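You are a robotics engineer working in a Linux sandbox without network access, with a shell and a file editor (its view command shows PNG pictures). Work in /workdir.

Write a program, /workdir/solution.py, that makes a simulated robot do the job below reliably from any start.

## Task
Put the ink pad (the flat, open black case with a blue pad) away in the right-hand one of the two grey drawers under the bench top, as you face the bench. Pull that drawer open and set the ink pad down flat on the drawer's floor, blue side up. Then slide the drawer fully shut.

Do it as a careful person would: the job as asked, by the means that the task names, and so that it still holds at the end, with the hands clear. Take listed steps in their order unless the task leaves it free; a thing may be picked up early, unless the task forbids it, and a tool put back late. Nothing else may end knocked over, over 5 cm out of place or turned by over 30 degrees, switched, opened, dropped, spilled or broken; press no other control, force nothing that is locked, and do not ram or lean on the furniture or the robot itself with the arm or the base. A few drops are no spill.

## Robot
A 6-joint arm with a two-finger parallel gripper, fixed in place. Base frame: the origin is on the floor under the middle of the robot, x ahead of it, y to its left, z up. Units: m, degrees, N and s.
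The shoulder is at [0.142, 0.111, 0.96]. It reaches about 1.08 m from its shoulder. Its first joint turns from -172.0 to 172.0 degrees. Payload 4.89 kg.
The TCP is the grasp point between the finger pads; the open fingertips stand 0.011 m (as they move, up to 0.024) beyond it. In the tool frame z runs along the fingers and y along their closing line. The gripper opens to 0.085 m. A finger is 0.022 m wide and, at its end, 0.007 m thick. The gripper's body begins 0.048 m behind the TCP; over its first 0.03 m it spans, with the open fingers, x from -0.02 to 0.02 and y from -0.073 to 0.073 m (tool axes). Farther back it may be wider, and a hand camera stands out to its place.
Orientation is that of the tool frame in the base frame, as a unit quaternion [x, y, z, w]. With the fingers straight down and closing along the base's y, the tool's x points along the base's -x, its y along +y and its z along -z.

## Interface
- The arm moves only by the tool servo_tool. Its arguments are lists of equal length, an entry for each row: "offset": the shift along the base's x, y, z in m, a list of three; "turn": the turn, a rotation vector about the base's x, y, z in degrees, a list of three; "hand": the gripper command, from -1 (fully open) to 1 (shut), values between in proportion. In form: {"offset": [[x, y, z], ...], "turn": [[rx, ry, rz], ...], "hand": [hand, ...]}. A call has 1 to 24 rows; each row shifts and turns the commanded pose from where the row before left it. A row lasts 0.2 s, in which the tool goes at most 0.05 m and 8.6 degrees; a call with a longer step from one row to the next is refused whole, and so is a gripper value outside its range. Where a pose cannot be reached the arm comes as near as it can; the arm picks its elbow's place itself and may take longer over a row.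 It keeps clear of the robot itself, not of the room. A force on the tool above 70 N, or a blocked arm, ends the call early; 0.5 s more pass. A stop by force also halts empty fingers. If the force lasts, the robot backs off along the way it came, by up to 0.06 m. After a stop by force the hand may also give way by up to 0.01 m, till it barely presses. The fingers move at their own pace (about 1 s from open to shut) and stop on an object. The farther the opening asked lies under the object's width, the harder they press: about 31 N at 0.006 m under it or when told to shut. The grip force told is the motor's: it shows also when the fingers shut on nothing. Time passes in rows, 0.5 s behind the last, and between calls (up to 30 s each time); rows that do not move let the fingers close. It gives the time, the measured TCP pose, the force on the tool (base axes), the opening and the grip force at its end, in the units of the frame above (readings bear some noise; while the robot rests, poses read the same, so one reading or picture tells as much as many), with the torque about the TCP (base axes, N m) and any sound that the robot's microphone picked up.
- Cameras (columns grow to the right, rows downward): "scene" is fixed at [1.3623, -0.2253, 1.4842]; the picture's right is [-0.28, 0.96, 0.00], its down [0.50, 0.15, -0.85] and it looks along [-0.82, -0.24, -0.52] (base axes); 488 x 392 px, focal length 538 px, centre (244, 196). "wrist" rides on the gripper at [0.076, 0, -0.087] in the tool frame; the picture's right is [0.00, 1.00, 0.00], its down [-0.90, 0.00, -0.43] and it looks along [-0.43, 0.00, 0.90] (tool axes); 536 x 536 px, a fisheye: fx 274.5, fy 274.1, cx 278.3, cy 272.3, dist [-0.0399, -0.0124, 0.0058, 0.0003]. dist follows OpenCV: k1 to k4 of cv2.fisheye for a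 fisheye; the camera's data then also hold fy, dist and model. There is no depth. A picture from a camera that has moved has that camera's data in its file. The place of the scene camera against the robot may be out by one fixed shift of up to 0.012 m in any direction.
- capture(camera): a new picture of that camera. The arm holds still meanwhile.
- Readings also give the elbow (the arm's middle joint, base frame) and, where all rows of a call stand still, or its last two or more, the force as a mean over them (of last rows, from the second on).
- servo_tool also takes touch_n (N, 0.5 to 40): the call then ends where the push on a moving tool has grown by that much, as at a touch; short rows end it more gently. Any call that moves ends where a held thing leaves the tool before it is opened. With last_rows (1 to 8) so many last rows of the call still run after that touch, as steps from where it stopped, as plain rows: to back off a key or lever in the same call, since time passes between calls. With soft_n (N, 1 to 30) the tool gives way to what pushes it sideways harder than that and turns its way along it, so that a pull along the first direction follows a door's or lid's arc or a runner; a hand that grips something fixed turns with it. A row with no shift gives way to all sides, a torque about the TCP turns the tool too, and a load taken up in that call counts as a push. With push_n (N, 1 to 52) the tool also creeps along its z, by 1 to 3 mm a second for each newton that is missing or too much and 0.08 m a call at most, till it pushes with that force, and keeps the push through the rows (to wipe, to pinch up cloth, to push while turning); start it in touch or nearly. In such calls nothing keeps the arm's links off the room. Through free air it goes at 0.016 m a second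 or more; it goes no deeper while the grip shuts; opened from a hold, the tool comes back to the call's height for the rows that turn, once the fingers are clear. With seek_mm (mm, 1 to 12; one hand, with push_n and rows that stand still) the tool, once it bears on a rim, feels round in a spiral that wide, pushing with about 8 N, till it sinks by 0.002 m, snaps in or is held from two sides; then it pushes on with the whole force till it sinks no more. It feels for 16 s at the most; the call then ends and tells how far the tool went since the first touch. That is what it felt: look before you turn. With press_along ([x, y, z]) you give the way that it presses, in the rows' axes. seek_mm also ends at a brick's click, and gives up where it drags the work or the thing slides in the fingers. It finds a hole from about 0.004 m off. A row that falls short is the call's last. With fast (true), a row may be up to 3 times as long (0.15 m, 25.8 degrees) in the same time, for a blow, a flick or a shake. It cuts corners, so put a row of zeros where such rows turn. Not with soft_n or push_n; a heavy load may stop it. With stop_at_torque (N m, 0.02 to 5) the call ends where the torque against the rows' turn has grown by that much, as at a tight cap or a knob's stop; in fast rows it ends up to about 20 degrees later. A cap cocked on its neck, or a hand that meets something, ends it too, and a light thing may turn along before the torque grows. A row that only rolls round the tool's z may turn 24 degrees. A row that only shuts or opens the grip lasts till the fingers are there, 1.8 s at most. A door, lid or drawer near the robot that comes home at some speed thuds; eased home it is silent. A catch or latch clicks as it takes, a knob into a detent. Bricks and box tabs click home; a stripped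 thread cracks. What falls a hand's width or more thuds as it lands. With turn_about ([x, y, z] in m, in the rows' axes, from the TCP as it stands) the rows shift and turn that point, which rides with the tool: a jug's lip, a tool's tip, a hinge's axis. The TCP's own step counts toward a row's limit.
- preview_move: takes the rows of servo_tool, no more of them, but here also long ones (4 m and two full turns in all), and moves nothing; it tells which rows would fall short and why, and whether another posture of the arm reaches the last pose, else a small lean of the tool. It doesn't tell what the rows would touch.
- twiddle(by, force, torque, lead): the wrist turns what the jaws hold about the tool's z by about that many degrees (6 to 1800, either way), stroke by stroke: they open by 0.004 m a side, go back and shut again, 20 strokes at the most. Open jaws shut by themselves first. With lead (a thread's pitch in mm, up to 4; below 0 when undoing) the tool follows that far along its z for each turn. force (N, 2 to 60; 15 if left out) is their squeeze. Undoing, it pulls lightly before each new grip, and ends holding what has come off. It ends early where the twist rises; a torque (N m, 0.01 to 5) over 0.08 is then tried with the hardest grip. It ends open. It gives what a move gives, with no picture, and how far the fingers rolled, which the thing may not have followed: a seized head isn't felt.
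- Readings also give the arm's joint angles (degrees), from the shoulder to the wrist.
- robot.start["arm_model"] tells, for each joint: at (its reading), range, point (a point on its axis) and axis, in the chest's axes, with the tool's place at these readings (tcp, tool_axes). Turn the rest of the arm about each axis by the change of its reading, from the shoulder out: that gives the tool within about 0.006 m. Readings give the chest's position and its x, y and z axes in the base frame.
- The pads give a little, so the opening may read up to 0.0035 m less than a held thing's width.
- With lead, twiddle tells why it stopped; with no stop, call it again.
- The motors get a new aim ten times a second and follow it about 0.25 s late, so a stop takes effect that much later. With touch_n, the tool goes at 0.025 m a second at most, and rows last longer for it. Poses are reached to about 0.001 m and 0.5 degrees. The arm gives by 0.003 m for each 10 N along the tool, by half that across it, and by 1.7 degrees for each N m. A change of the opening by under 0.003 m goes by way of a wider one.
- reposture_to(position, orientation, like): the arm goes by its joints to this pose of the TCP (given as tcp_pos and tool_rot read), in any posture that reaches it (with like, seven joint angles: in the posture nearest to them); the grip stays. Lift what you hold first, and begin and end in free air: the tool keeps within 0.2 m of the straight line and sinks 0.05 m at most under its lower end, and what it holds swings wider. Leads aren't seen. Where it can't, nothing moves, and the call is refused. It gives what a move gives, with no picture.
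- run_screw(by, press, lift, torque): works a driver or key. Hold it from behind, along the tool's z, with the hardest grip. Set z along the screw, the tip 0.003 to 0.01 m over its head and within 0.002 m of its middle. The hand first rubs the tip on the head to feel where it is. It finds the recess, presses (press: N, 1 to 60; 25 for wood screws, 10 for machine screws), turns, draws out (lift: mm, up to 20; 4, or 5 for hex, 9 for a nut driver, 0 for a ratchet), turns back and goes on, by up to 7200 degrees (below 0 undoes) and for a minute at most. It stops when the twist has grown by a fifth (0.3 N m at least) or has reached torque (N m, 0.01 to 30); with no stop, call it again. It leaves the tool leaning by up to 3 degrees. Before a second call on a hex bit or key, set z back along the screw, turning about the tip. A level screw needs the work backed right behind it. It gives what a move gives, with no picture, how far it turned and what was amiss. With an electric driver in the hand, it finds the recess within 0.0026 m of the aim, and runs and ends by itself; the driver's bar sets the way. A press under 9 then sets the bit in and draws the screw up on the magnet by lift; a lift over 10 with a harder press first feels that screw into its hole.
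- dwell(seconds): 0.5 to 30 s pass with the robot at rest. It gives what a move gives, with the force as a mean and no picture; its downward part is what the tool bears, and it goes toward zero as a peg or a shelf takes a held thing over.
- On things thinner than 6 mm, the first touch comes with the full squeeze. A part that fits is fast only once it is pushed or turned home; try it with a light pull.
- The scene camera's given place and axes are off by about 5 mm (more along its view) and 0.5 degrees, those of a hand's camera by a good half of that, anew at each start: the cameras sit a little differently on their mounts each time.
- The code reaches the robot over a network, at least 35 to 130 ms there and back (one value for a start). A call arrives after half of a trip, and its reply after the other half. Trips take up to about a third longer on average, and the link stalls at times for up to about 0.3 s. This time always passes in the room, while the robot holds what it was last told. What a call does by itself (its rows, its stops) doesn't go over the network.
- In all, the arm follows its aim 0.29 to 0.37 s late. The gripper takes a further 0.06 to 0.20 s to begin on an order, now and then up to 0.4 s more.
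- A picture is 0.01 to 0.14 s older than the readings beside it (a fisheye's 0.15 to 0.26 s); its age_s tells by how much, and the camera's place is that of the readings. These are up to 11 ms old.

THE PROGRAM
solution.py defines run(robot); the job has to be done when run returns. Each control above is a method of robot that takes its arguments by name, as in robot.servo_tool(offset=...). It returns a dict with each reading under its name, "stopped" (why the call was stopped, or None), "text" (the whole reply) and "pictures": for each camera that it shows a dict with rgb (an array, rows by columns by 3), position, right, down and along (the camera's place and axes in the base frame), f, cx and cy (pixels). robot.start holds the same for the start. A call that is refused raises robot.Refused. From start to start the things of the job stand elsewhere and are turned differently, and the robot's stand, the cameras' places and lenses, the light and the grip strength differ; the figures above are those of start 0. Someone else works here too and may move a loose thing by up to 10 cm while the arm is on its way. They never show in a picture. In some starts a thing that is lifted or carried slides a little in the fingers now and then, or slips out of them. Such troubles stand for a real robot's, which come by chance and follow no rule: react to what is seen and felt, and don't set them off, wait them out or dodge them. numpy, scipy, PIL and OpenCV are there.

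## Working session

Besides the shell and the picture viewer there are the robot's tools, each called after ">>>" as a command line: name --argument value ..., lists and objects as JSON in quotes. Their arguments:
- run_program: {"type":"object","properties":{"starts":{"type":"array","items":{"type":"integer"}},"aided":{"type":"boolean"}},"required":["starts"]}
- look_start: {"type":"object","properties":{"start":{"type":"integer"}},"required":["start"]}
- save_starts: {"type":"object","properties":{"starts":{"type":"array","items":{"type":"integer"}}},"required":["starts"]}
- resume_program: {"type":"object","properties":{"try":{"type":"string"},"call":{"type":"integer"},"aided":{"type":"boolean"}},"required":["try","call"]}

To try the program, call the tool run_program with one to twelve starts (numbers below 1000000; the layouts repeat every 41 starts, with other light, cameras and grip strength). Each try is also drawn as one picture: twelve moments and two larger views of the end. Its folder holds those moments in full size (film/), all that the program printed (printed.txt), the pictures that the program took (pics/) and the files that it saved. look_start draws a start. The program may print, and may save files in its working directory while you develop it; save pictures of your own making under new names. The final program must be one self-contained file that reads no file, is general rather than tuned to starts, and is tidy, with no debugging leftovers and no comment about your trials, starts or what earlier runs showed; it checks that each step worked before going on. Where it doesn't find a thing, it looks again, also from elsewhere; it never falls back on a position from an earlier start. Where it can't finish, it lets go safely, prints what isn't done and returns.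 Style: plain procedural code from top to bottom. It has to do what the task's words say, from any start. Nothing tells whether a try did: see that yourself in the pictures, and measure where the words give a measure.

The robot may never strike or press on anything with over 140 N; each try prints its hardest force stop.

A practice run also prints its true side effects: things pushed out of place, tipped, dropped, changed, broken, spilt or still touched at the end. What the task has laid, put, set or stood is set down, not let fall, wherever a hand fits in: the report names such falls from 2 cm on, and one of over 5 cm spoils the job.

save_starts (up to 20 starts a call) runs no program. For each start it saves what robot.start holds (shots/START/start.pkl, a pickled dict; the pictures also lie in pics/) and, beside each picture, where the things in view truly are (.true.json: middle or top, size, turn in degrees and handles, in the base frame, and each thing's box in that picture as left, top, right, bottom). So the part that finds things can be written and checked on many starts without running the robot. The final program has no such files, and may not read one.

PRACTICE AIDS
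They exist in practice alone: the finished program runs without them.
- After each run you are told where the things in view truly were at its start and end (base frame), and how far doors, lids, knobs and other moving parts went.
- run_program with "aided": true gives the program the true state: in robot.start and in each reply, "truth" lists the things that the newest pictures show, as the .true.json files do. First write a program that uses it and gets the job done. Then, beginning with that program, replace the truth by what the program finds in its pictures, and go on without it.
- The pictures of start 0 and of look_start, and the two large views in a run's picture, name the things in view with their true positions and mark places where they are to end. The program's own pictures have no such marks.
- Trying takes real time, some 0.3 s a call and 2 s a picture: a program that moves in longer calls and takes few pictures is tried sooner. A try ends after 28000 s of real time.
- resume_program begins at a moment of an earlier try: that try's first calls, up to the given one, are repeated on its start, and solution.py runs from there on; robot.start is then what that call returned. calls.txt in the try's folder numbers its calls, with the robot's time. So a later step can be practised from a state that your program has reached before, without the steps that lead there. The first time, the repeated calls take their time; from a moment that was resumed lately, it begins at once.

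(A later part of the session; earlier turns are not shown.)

View /workdir/dev/m_scene_0.png

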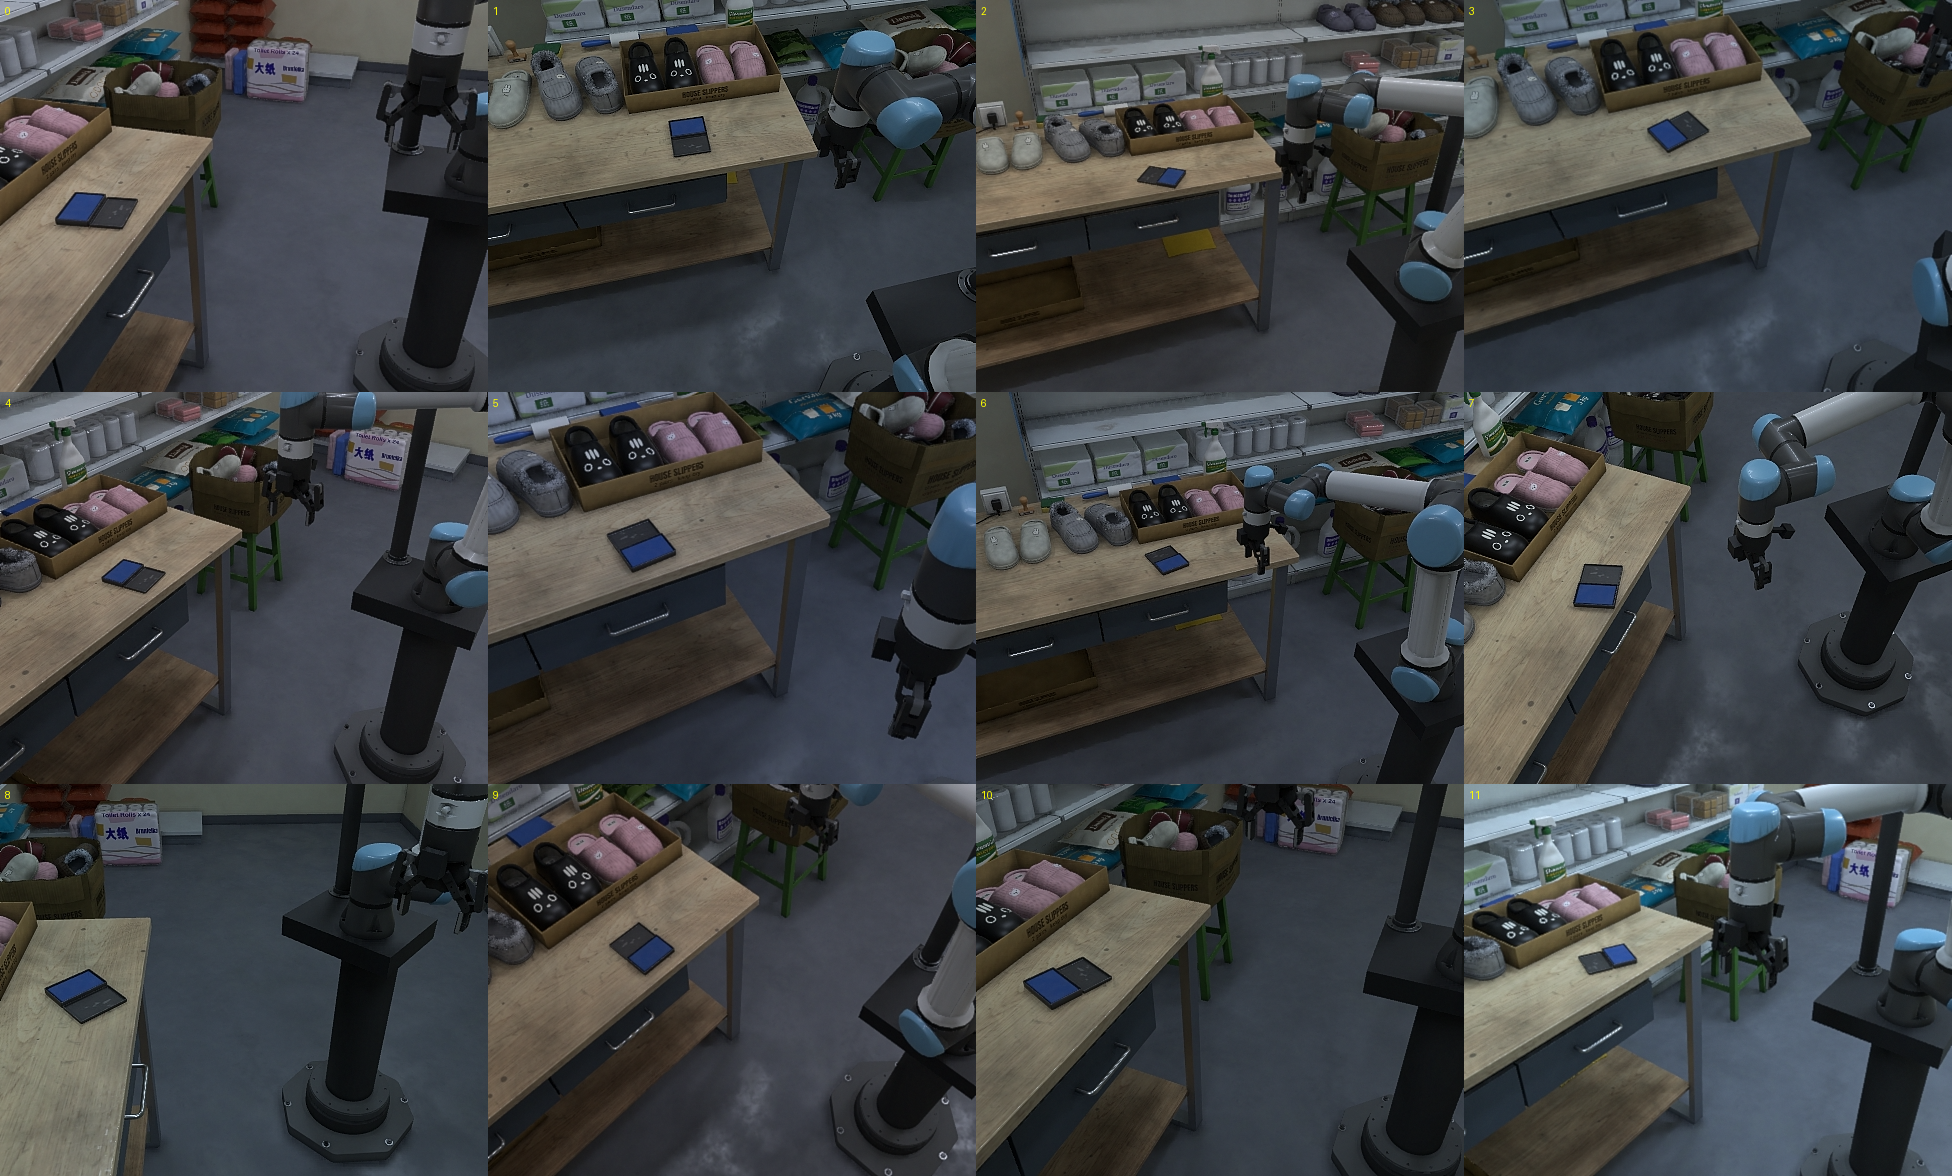

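View /workdir/dev/m_scene_12.png

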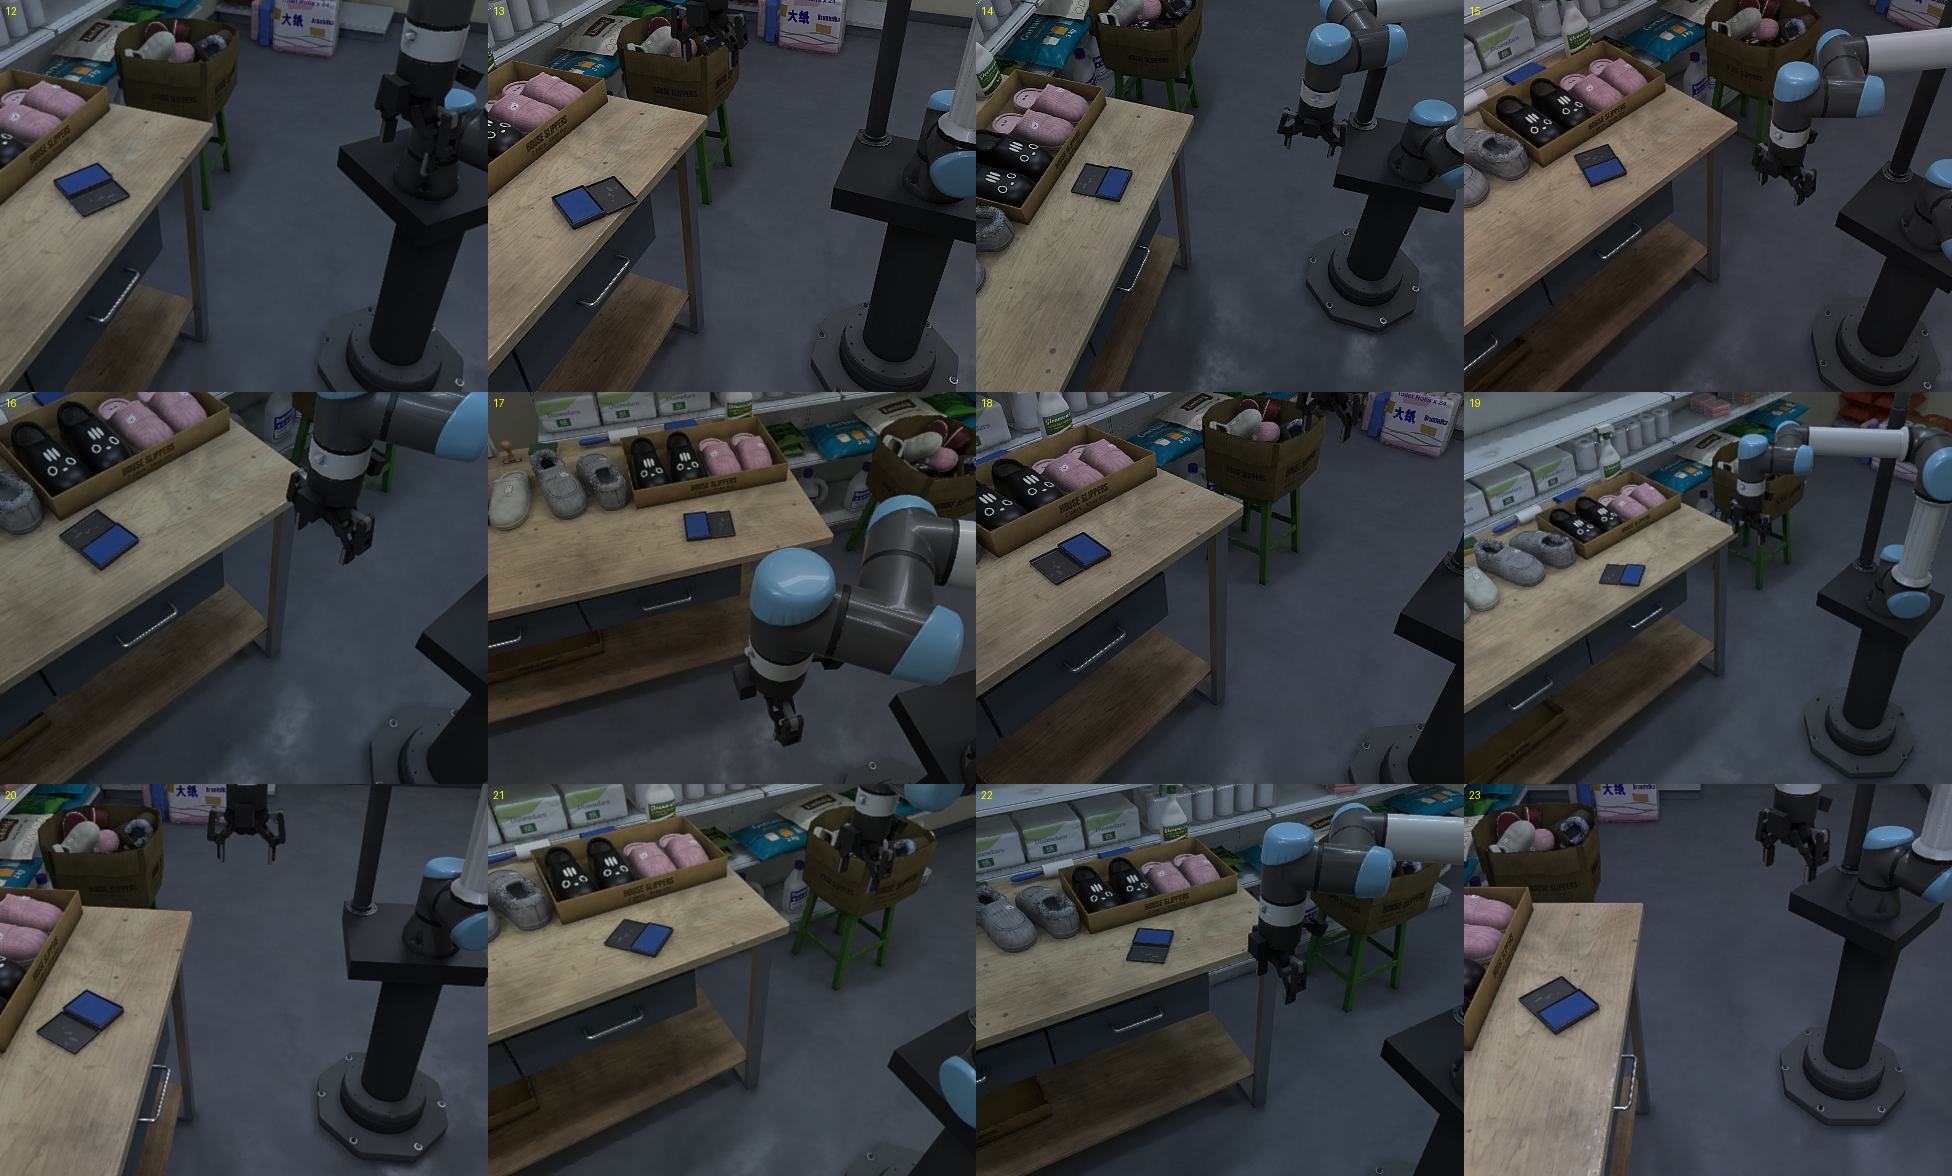

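View /workdir/dev/m_scene_24.png

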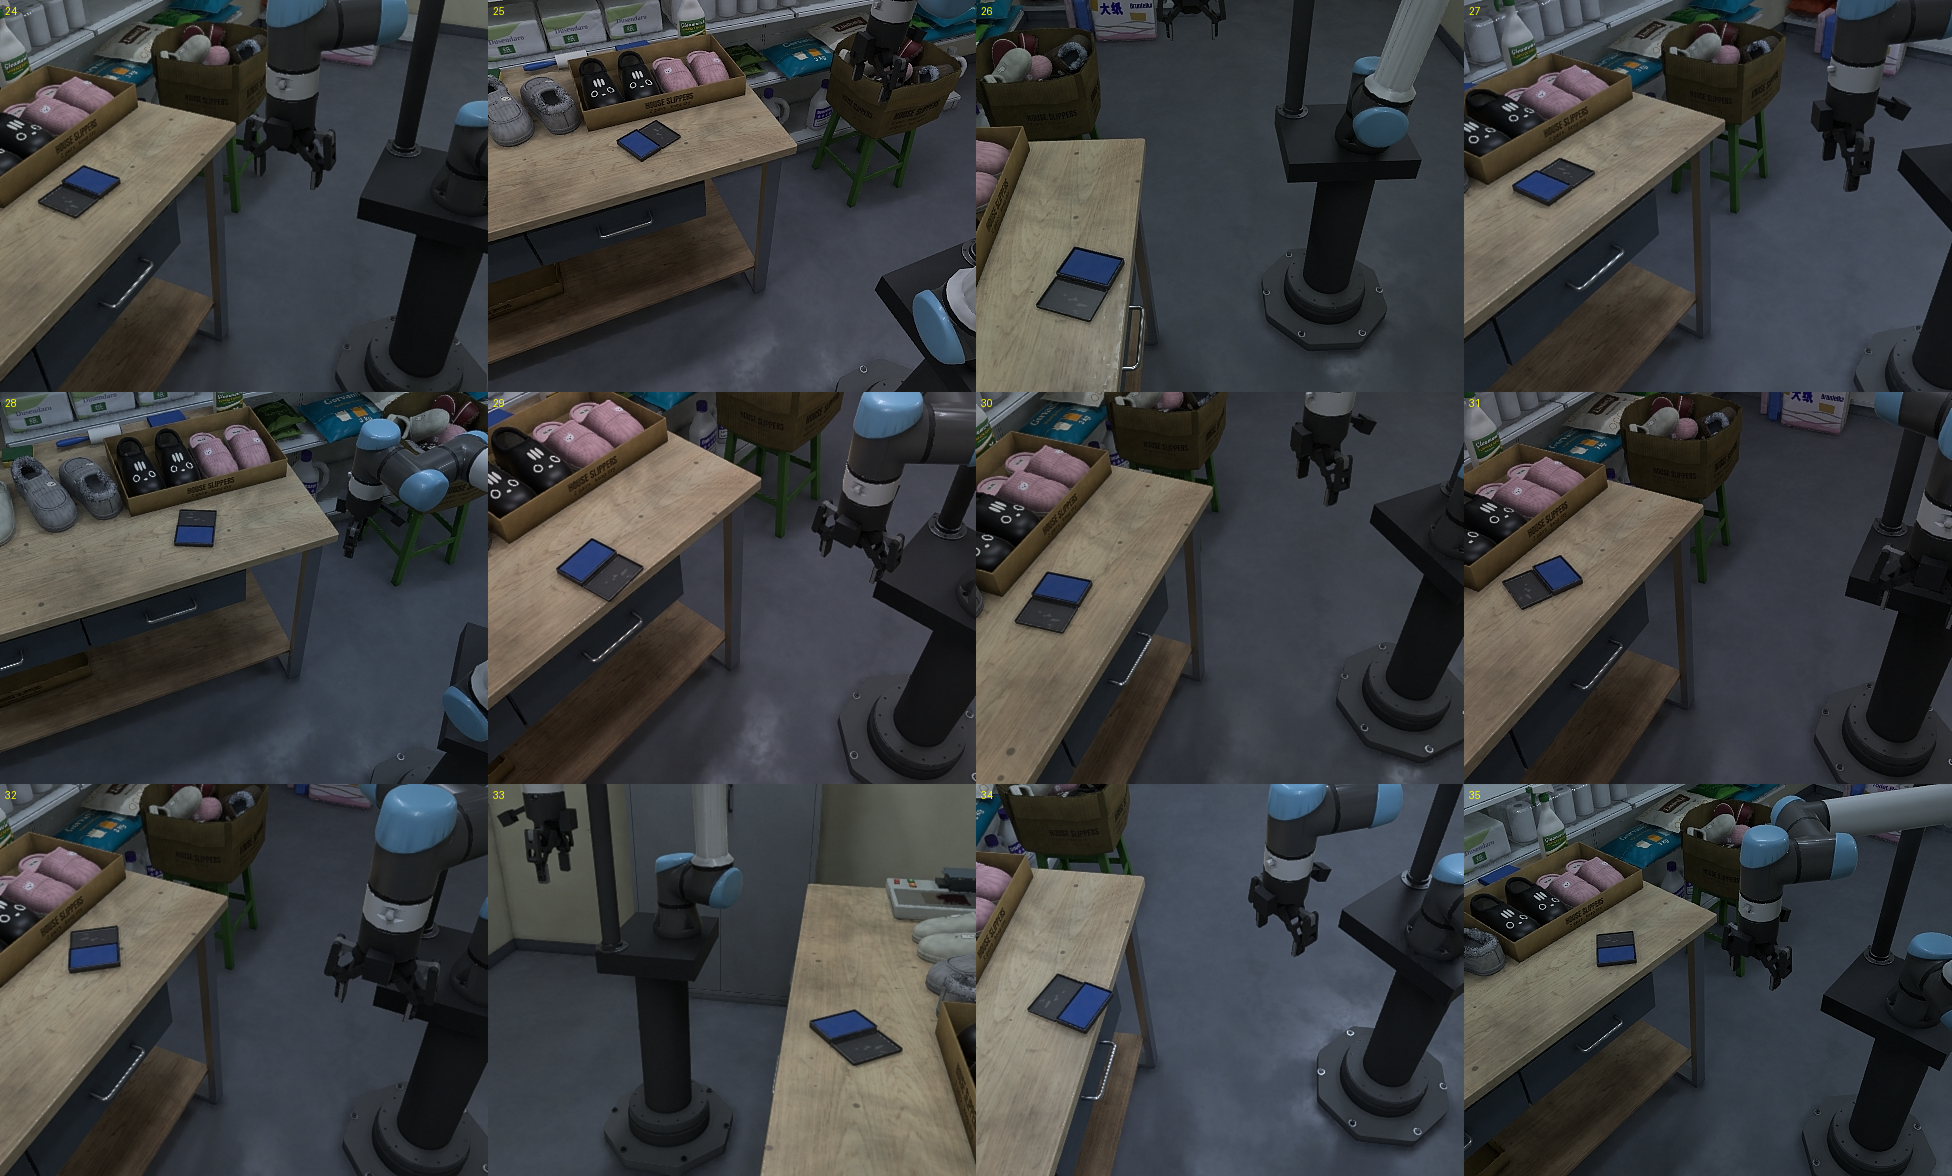

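View /workdir/dev/m_wrist_0.png

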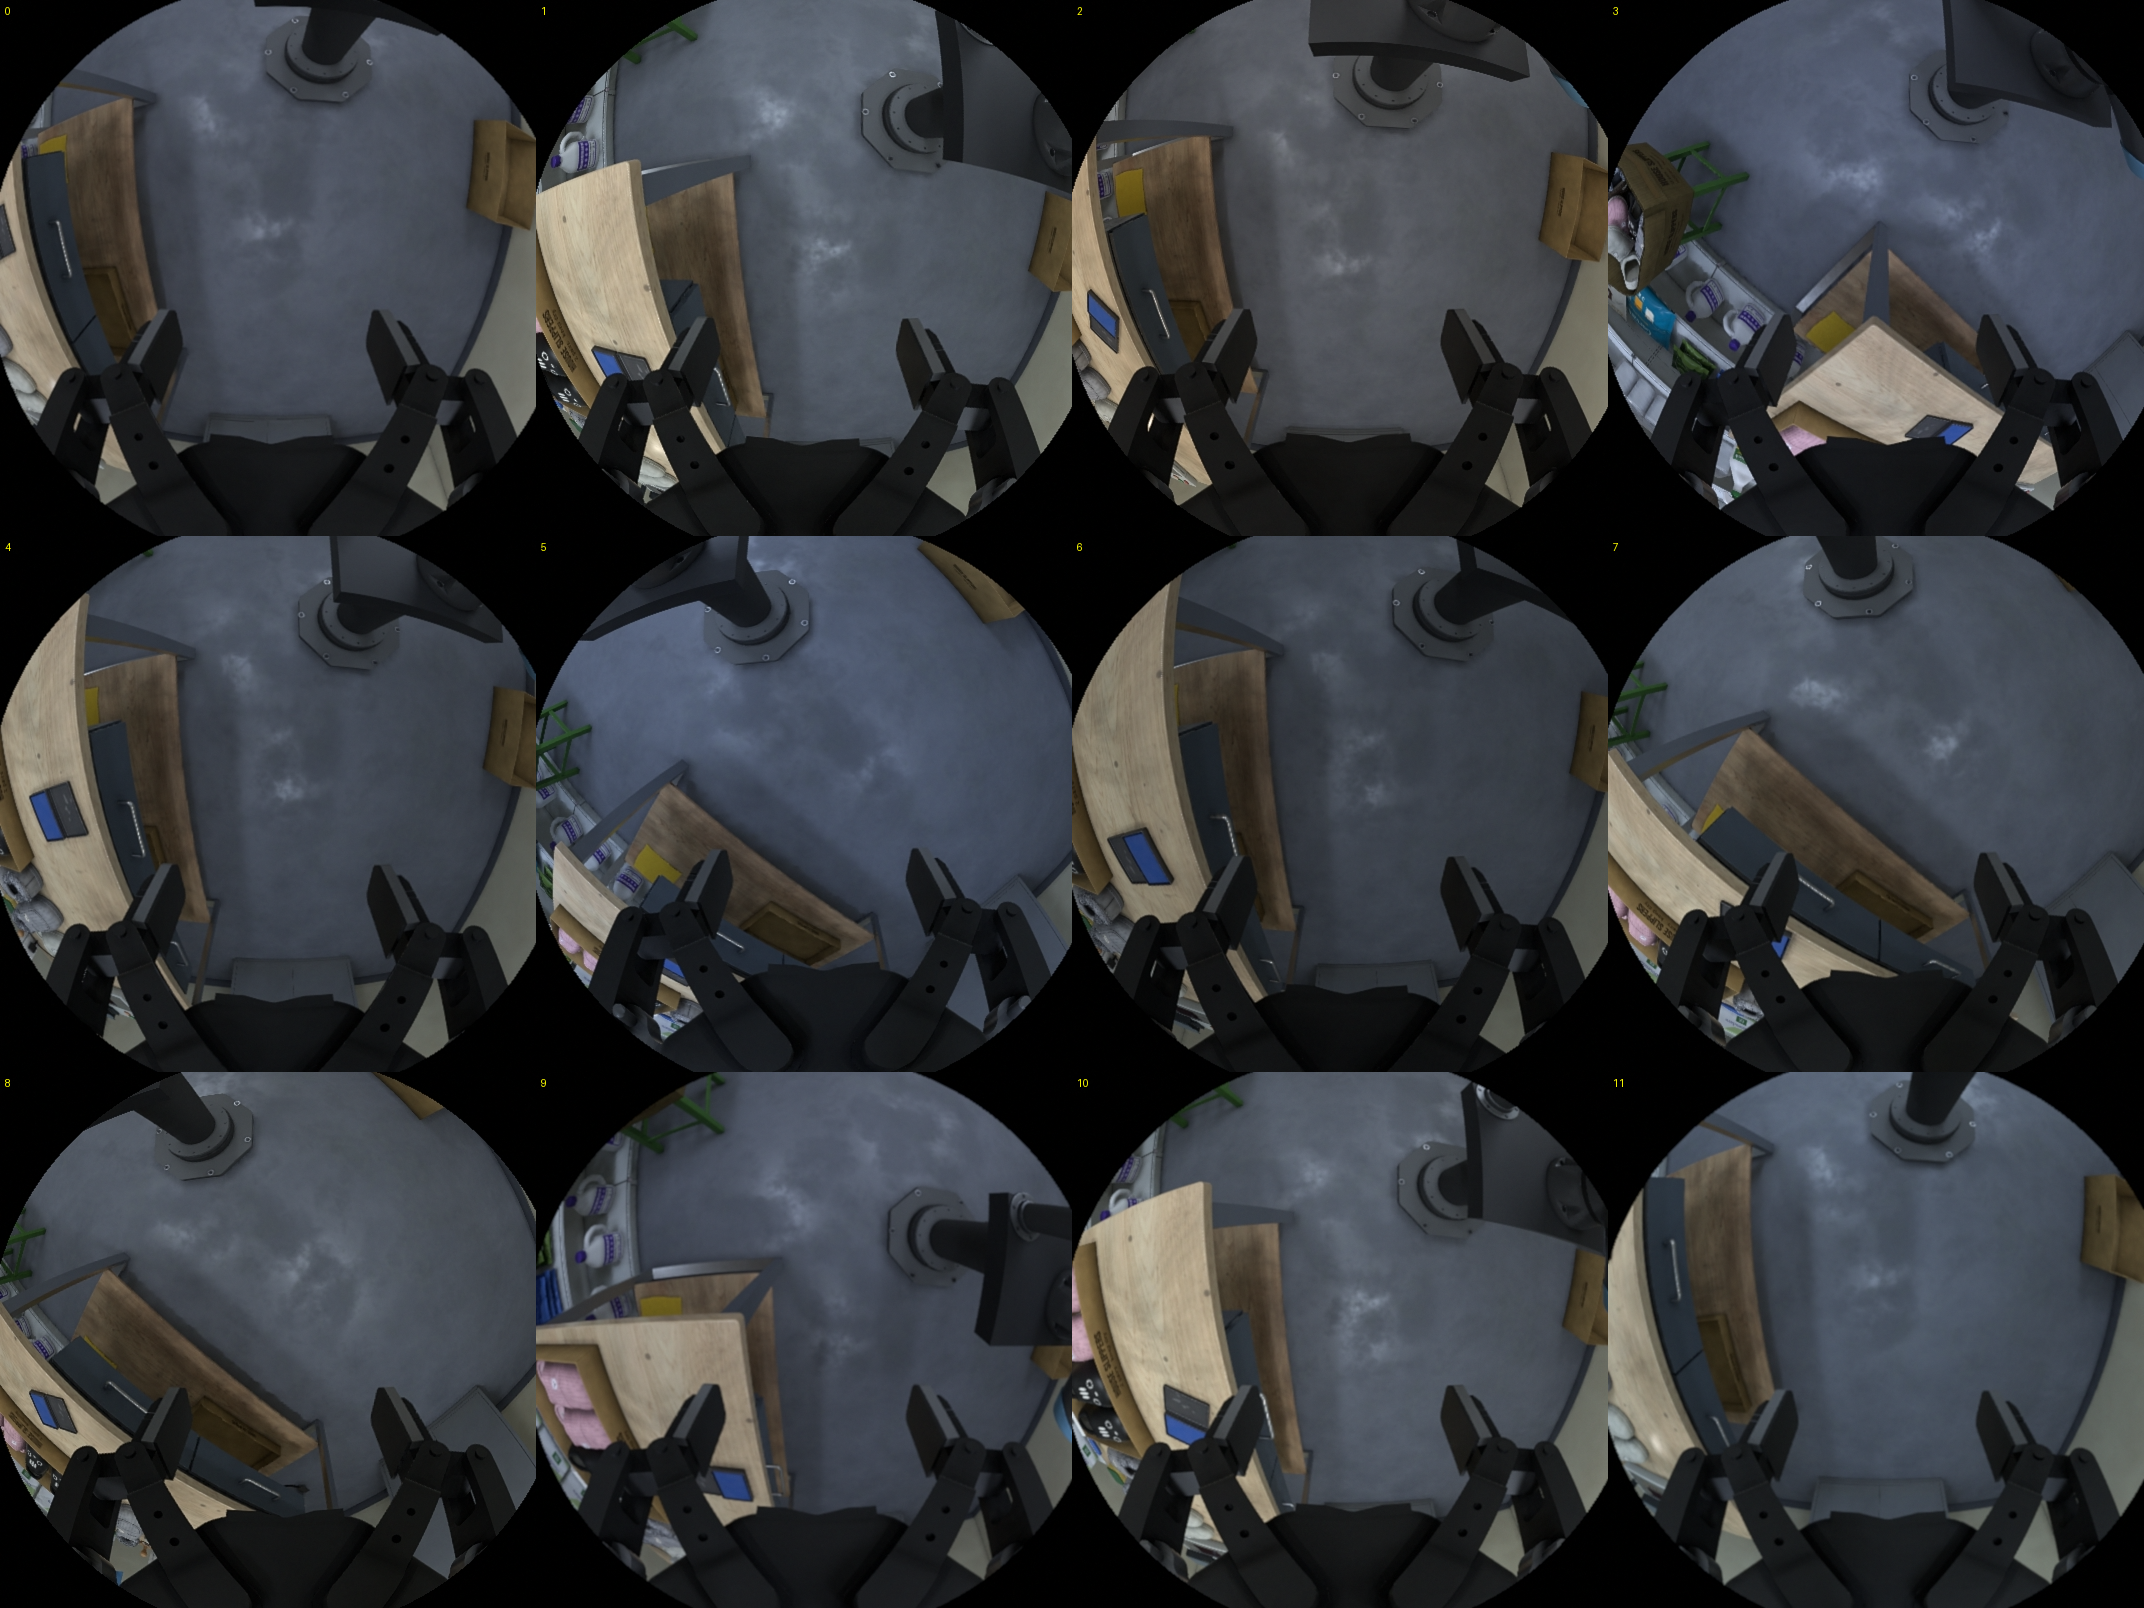

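```bash
cd /workdir; cat > dev/lib0.py <<'E'
import numpy as np, pickle, cv2
from scipy.spatial.transform import Rotation as Rot
UP=np.array([0,0,1.])
class S: pass
def pose(r): return np.array(r['tcp_pos']), Rot.from_quat(r['tool_rot']).as_matrix()
def frame(x,z):
    z=np.array(z,float); z/=np.linalg.norm(z); x=np.array(x,float); x=x-z*(x@z); x/=np.linalg.norm(x)
    return np.column_stack([x,np.cross(z,x),z])
def go(robot,p,R=None,hand=None,step=0.04,astep=8.0,**kw):
    p0,R0=pose(S.r)
    if R is None: R=R0
    if hand is not None: S.hand=hand
    d=np.array(p)-p0; rv=Rot.from_matrix(R@R0.T).as_rotvec(degrees=True)
    n=max(1,int(np.ceil(max(np.linalg.norm(d)/step,np.linalg.norm(rv)/astep))))
    k=n
    while k>0:
        m=min(k,24); k-=m
        S.r=robot.servo_tool(offset=[list(d/n)]*m,turn=[list(rv/n)]*m,hand=[S.hand]*m,**kw)
        if S.r['stopped']: print('STOP',S.r['stopped']); break
    q,_=pose(S.r)
    print('go',np.round(p,4),'err',np.round(q-p,4),'F',S.r['contact_force'],'w',S.r['width'],'J',S.r['joint angles'],'t',S.r['clock'])
    return S.r
def snap(robot,name,cam='wrist'):
    r=robot.capture(camera=cam)
    pickle.dump(r,open(name+'.pkl','wb'))
    return r
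def truth(robot):
    return {t['name']:t for t in robot.start['truth']}
E
cat > dev/e1.py <<'E'
def run(robot):
    S.r=robot.start; S.hand=-1
    print(robot.start['truth'])
    T=truth(robot)
    d=T['right bench drawer']; pad=T['ink pad']
    n=np.array(d['axis']); n/=np.linalg.norm(n); h=np.array(d['handles'][0]); rt=np.cross(UP,n)
    c=np.array(pad['centre'])
    def tilt(a): a=np.radians(a); return frame(rt,-n*np.cos(a)-UP*np.sin(a))
    go(robot,h+n*0.25+UP*0.25,tilt(45)); print(S.r['text'], S.r.keys()); r=snap(robot,'a'); print(r['text'], r.keys())
    go(robot,h+n*0.2+UP*0.1,tilt(35)); snap(robot,'b')
    go(robot,h+n*0.1+UP*0.05,tilt(30)); snap(robot,'c'); snap(robot,'cs','scene')
    go(robot,h+n*0.1+UP*0.05-rt*0.1,tilt(30)); snap(robot,'d')
    go(robot,h+n*0.15+UP*0.25,tilt(60))
    go(robot,c+UP*0.15,tilt(90)); snap(robot,'e')
    go(robot,c+UP*0.06-rt*0.06,tilt(90)); snap(robot,'f')
    go(robot,c+UP*0.04+rt*0.06,tilt(90)); snap(robot,'g')
    go(robot,c+UP*0.04+rt*0.03+n*0.08,tilt(90)); snap(robot,'h')
    go(robot,c+UP*0.04+rt*0.03-n*0.03,tilt(90)); snap(robot,'i')
    go(robot,c+UP*0.15,tilt(90))
E
cat dev/lib0.py dev/e1.py > solution.py
```

```text
(no output)
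```

>>> run_program --starts '[0]' --aided true

```text
start 0: the program ran to its end; ended at 17 s after 21 calls; force stops 0; side effects: none; picture: runs/005_start0/film.png
truly, at the start (base frame, m): right bench drawer middle [0.611, -0.873, 0.691], slid to 0.0 (shut 0.0, open 0.38); ink pad middle [0.52, -0.8, 0.858], turned 9.0 degrees
truly, at the end (base frame, m): right bench drawer middle [0.611, -0.873, 0.691], slid to 0.0 (shut 0.0, open 0.38); ink pad middle [0.52, -0.8, 0.858], turned 9.0 degrees; left-foot black cat slipper middle [0.447, -1.12, 0.894], turned 179.0 degrees; right-foot black cat slipper middle [0.564, -1.12, 0.894], turned -178.0 degrees; right-foot pink corduroy mule middle [0.327, -1.12, 0.891], turned -179.0 degrees; delivery tray middle [0.385, -1.125, 0.885], turned 180.0 degrees; right-foot grey fur-lined slipper middle [0.718, -1.12, 0.896], turned 14.0 degrees; left-foot pink corduroy mule middle [0.21, -1.12, 0.891], turned 178.0 degrees
truly, parts that move: right bench drawer slides from 0 (shut) to 380 (open) mm: 0 at the start, 0 to 0 on the way, 0 at the end
1, -0.673, 0.73]], 'moves': 'slides', 'axis': [0.0, 1.0, 0.0], 'now': 0.0, 'shut_open': [0.0, 0.38]}, {'name': 'ink pad', 'centre': [0.52, -0.8, 0.858], 'size': [0.11, 0.144, 0.016], 'yaw': 9.0, 'tilt': 0, 'foot_top_z': [0.85, 0.866]}]
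go [ 0.611 -0.423  0.98 ] err [-0.0011 -0.0013 -0.0049] F [0.2, 0.1, 0.6] w 0.0852 J [-37.5, 27.6, 0.0, 100.6, 159.4, 124.0, -47.2] t 2.4
clock: 2.4
tcp_pos: [0.6099, -0.4243, 0.9751]
tool_rot: [0.001, 0.924, -0.382, 0.0]
contact_force: [0.2, 0.1, 0.6]
wrist_torque: [0.0, -0.04, 0.02]
width: 0.0852
gripper_force: 0.0
joint angles: [-37.5, 27.6, 0.0, 100.6, 159.4, 124.0, -47.2]
elbow: [0.2209, -0.1125, 1.3372]
joints allow a turn about the tool's z of: [220.0, -120.0]
chest position: [0.0001, 0.0001, 0.9601]
chest axes: [[1.0, -0.0001, 0.0], [0.0001, 1.0, 0.0], [0.0, 0.0, 1.0]] dict_keys(['stopped', 'text', 'clock', 'tcp_pos', 'tool_rot', 'contact_force', 'wrist_torque', 'width', 'gripper_force', 'joint angles', 'elbow', "joints allow a turn about the tool's z of", 'chest position', 'chest axes', 'truth', 'pictures'])
taken dict_keys(['stopped', 'text', 'taken', 'truth', 'pictures'])
go [ 0.611 -0.473  0.83 ] err [-0.0016  0.      0.0036] F [-0.5, 0.2, -0.6] w 0.0852 J [-39.1, 48.9, 0.0, 99.5, 190.4, 129.6, -54.8] t 3.9
go [ 0.611 -0.573  0.78 ] err [0.0033 0.0029 0.0001] F [-1.0, -0.8, 0.3] w 0.0852 J [-44.7, 62.4, 0.0, 85.6, 198.6, 128.0, -63.1] t 5.2
go [ 0.711 -0.573  0.78 ] err [-0.0017 -0.0018 -0.0005] F [-0.2, 0.2, 0.4] w 0.0852 J [-39.7, 69.3, 0.0, 67.6, 185.1, 131.9, -59.3] t 6.6
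go [ 0.611 -0.523  0.98 ] err [0.0003 0.0002 0.0018] F [0.4, -0.6, 0.6] w 0.0852 J [-47.4, 31.7, 0.0, 83.9, 138.7, 109.8, -51.7] t 8.7
go [ 0.52  -0.8    1.008] err [ 0.016   0.0423 -0.0021] F [-0.2, -0.5, 0.1] w 0.0852 J [-66.0, 69.2, 0.0, 1.6, 75.2, 91.7, -66.1] t 11.2
go [ 0.58  -0.8    0.918] err [-0.0413  0.0403  0.0771] F [-0.2, 0.4, 0.5] w 0.0852 J [-65.9, 70.2, 0.0, 1.1, 75.6, 91.7, -66.0] t 12.2
go [ 0.46  -0.8    0.898] err [ 0.0007 -0.0017 -0.0027] F [0.1, -0.9, -0.1] w 0.0852 J [-72.0, 68.4, 0.0, 18.6, 86.9, 89.9, -72.1] t 13.7
go [ 0.49  -0.72   0.898] err [ 0.0009 -0.0006  0.0018] F [-0.2, -0.1, -0.3] w 0.0852 J [-68.3, 53.8, 0.0, 46.4, 100.3, 90.1, -68.3] t 15.0
go [ 0.49  -0.83   0.898] err [0.0007 0.0315 0.0001] F [0.4, 0.4, -0.7] w 0.0852 J [-70.2, 76.3, 0.0, 2.1, 78.5, 90.0, -70.2] t 16.4
go [ 0.52  -0.8    1.008] err [-0.0285  0.003  -0.1007] F [0.4, -0.2, 0.6] w 0.0852 J [-70.1, 74.9, 0.0, 3.6, 79.0, 90.0, -70.1] t 17.3
```

```bash
cd /workdir; ls runs/005_start0 runs/005_start0/pics; cat runs/005_start0/calls.txt | head -30; cat > dev/mont.py <<'E'
import sys
from PIL import Image
def mont(files,out,cols=3,scale=1.0):
    ims=[Image.open(f).convert('RGB') if isinstance(f,str) else Image.fromarray(f) for f in files]
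    ims=[i.resize((int(i.width*scale),int(i.height*scale)),Image.LANCZOS) for i in ims]
    w=max(i.width for i in ims); h=max(i.height for i in ims)
    W=Image.new('RGB',(w*cols,h*((len(ims)+cols-1)//cols)))
    for k,i in enumerate(ims): W.paste(i,((k%cols)*w,(k//cols)*h))
    W.save(out)
if __name__=='__main__': mont(sys.argv[4:],sys.argv[1],int(sys.argv[2]),float(sys.argv[3]))
E
python3 dev/mont.py dev/v.png 3 1.2 $(ls runs/005_start0/pics/*wrist.png | tail -9)
```

```text
runs/005_start0:
a.pkl
b.pkl
c.pkl
calls.txt
cs.pkl
d.pkl
e.pkl
f.pkl
film
film.png
g.pkl
h.pkl
i.pkl
pics
printed.txt
solution.py

runs/005_start0/pics:
000_scene.json
000_scene.png
000_wrist.json
000_wrist.png
002_wrist.json
002_wrist.png
004_wrist.json
004_wrist.png
007_wrist.json
007_wrist.png
008_scene.json
008_scene.png
010_wrist.json
010_wrist.png
014_wrist.json
014_wrist.png
016_wrist.json
016_wrist.png
018_wrist.json
018_wrist.png
020_wrist.json
020_wrist.png
023_wrist.json
023_wrist.png
1 2.4 s servo_tool
2 2.4 s capture
3 3.9 s servo_tool
4 4.0 s capture
5 5.2 s servo_tool
6 5.3 s capture
7 5.3 s capture
8 6.6 s servo_tool
9 6.7 s capture
10 8.7 s servo_tool
11 11.2 s servo_tool
12 11.3 s capture
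13 12.2 s servo_tool
14 12.2 s capture
15 13.7 s servo_tool
16 13.7 s capture
17 15.0 s servo_tool
18 15.1 s capture
19 16.4 s servo_tool
20 16.4 s capture
21 17.3 s servo_tool
```

View /workdir/dev/v.png

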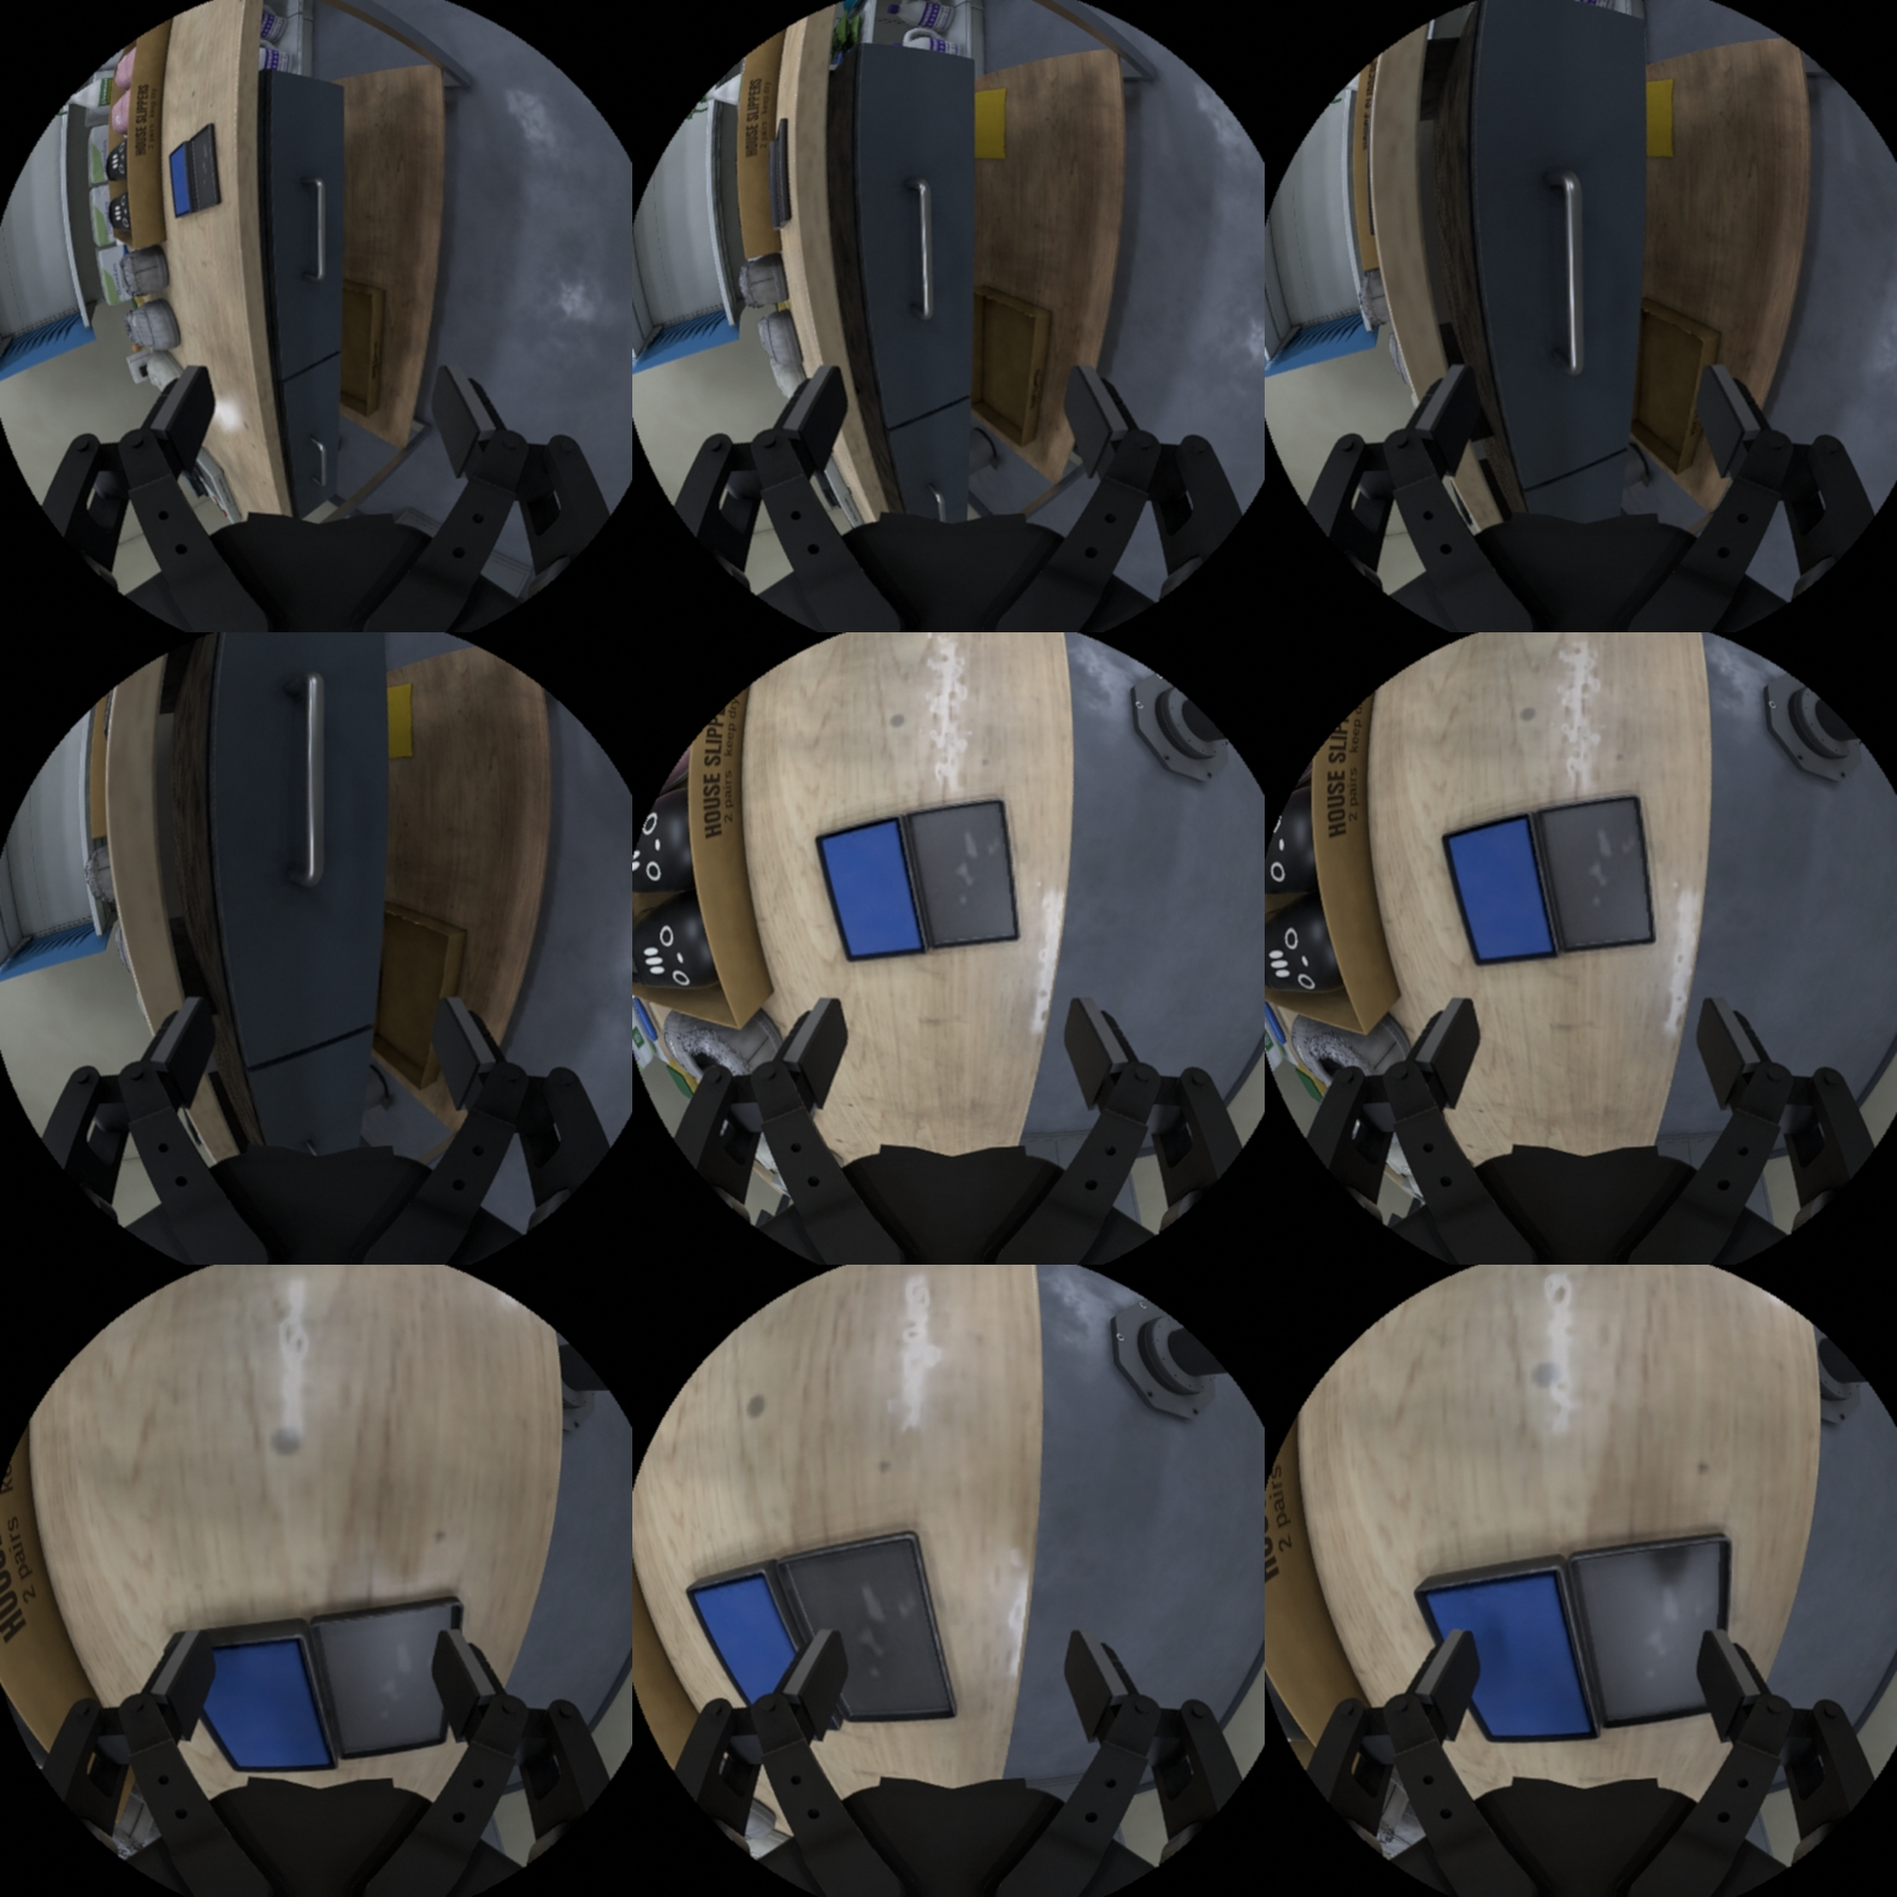

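```bash
cd /workdir; cat > dev/geo.py <<'E'
import numpy as np, pickle, cv2, json
from scipy.spatial.transform import Rotation as Rot
UP=np.array([0,0,1.])
def axes(c): return np.array([c['right'],c['down'],c['along']],float)
def project(c,P):
    q=(np.asarray(P,float)-c['position'])@axes(c).T
    if 'dist' in c:
        r=np.hypot(q[...,0],q[...,1])+1e-12; t=np.arctan2(r,q[...,2]); k=c['dist']
        s=t*(1+t**2*(k[0]+t**2*(k[1]+t**2*(k[2]+t**2*k[3]))))/r
    else: s=1/np.maximum(q[...,2],1e-6)
    return np.stack([c['cx']+c['f']*s*q[...,0],c['cy']+c.get('fy',c['f'])*s*q[...,1]],-1)
def rays(c,uv):
    uv=np.asarray(uv,float); x=(uv[...,0]-c['cx'])/c['f']; y=(uv[...,1]-c['cy'])/c.get('fy',c['f'])
    if 'dist' in c:
        d=np.hypot(x,y)+1e-12; t=d.copy(); k=c['dist']
        for _ in range(12): t=d/(1+t**2*(k[0]+t**2*(k[1]+t**2*(k[2]+t**2*k[3]))))
        v=np.stack([x/d*np.sin(t),y/d*np.sin(t),np.cos(t)],-1)
    else:
        v=np.stack([x,y,np.ones_like(x)],-1); v/=np.linalg.norm(v,axis=-1,keepdims=True)
    return v@axes(c)
def ortho(c,o,a,b,ra,rb,res):
    A=np.arange(ra[0],ra[1],res); B=np.arange(rb[0],rb[1],res)
    P=np.array(o)+A[None,:,None]*np.array(a)+B[:,None,None]*np.array(b)
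    uv=project(c,P).astype(np.float32)
    return cv2.remap(c['rgb'],uv[...,0],uv[...,1],cv2.INTER_CUBIC)
def grid(im,ra,rb,res,step):
    im=im.copy()
    for v in np.arange(np.ceil(ra[0]/step)*step,ra[1],step):
        x=int(round((v-ra[0])/res)); cv2.line(im,(x,0),(x,10),(255,255,0),1); cv2.putText(im,'%d'%round(v*1000),(x-10,22),0,0.35,(255,255,0),1)
    for v in np.arange(np.ceil(rb[0]/step)*step,rb[1],step):
        y=int(round((v-rb[0])/res)); cv2.line(im,(0,y),(10,y),(255,255,0),1); cv2.putText(im,'%d'%round(v*1000),(12,y+4),0,0.35,(255,255,0),1)
    return im
E
cat > dev/m1.py <<'E'
from geo import *; from mont import mont
L=lambda n: pickle.load(open(f'/workdir/runs/005_start0/{n}.pkl','rb'))['pictures']['wrist']
print(pickle.load(open(f'/workdir/runs/005_start0/a.pkl','rb'))['text'])
y=np.radians(9); a=[np.cos(y),np.sin(y),0]; b=[np.sin(y),-np.cos(y),0]
ims=[]
for n in 'ehi':
  for z in (0.866,0.856):
    ra=(-.08,.08); rb=(-.09,.09)
    im=ortho(L(n),[.52,-.8,z],a,b,ra,rb,0.00028)
    im=(255*(im/255.)**0.6).astype(np.uint8)
    ims.append(grid(im,ra,rb,0.00028,0.01))
mont(ims[0::2]+ims[1::2],'v.png',3)
E
cd dev; python3 m1.py
```

```text
taken
```

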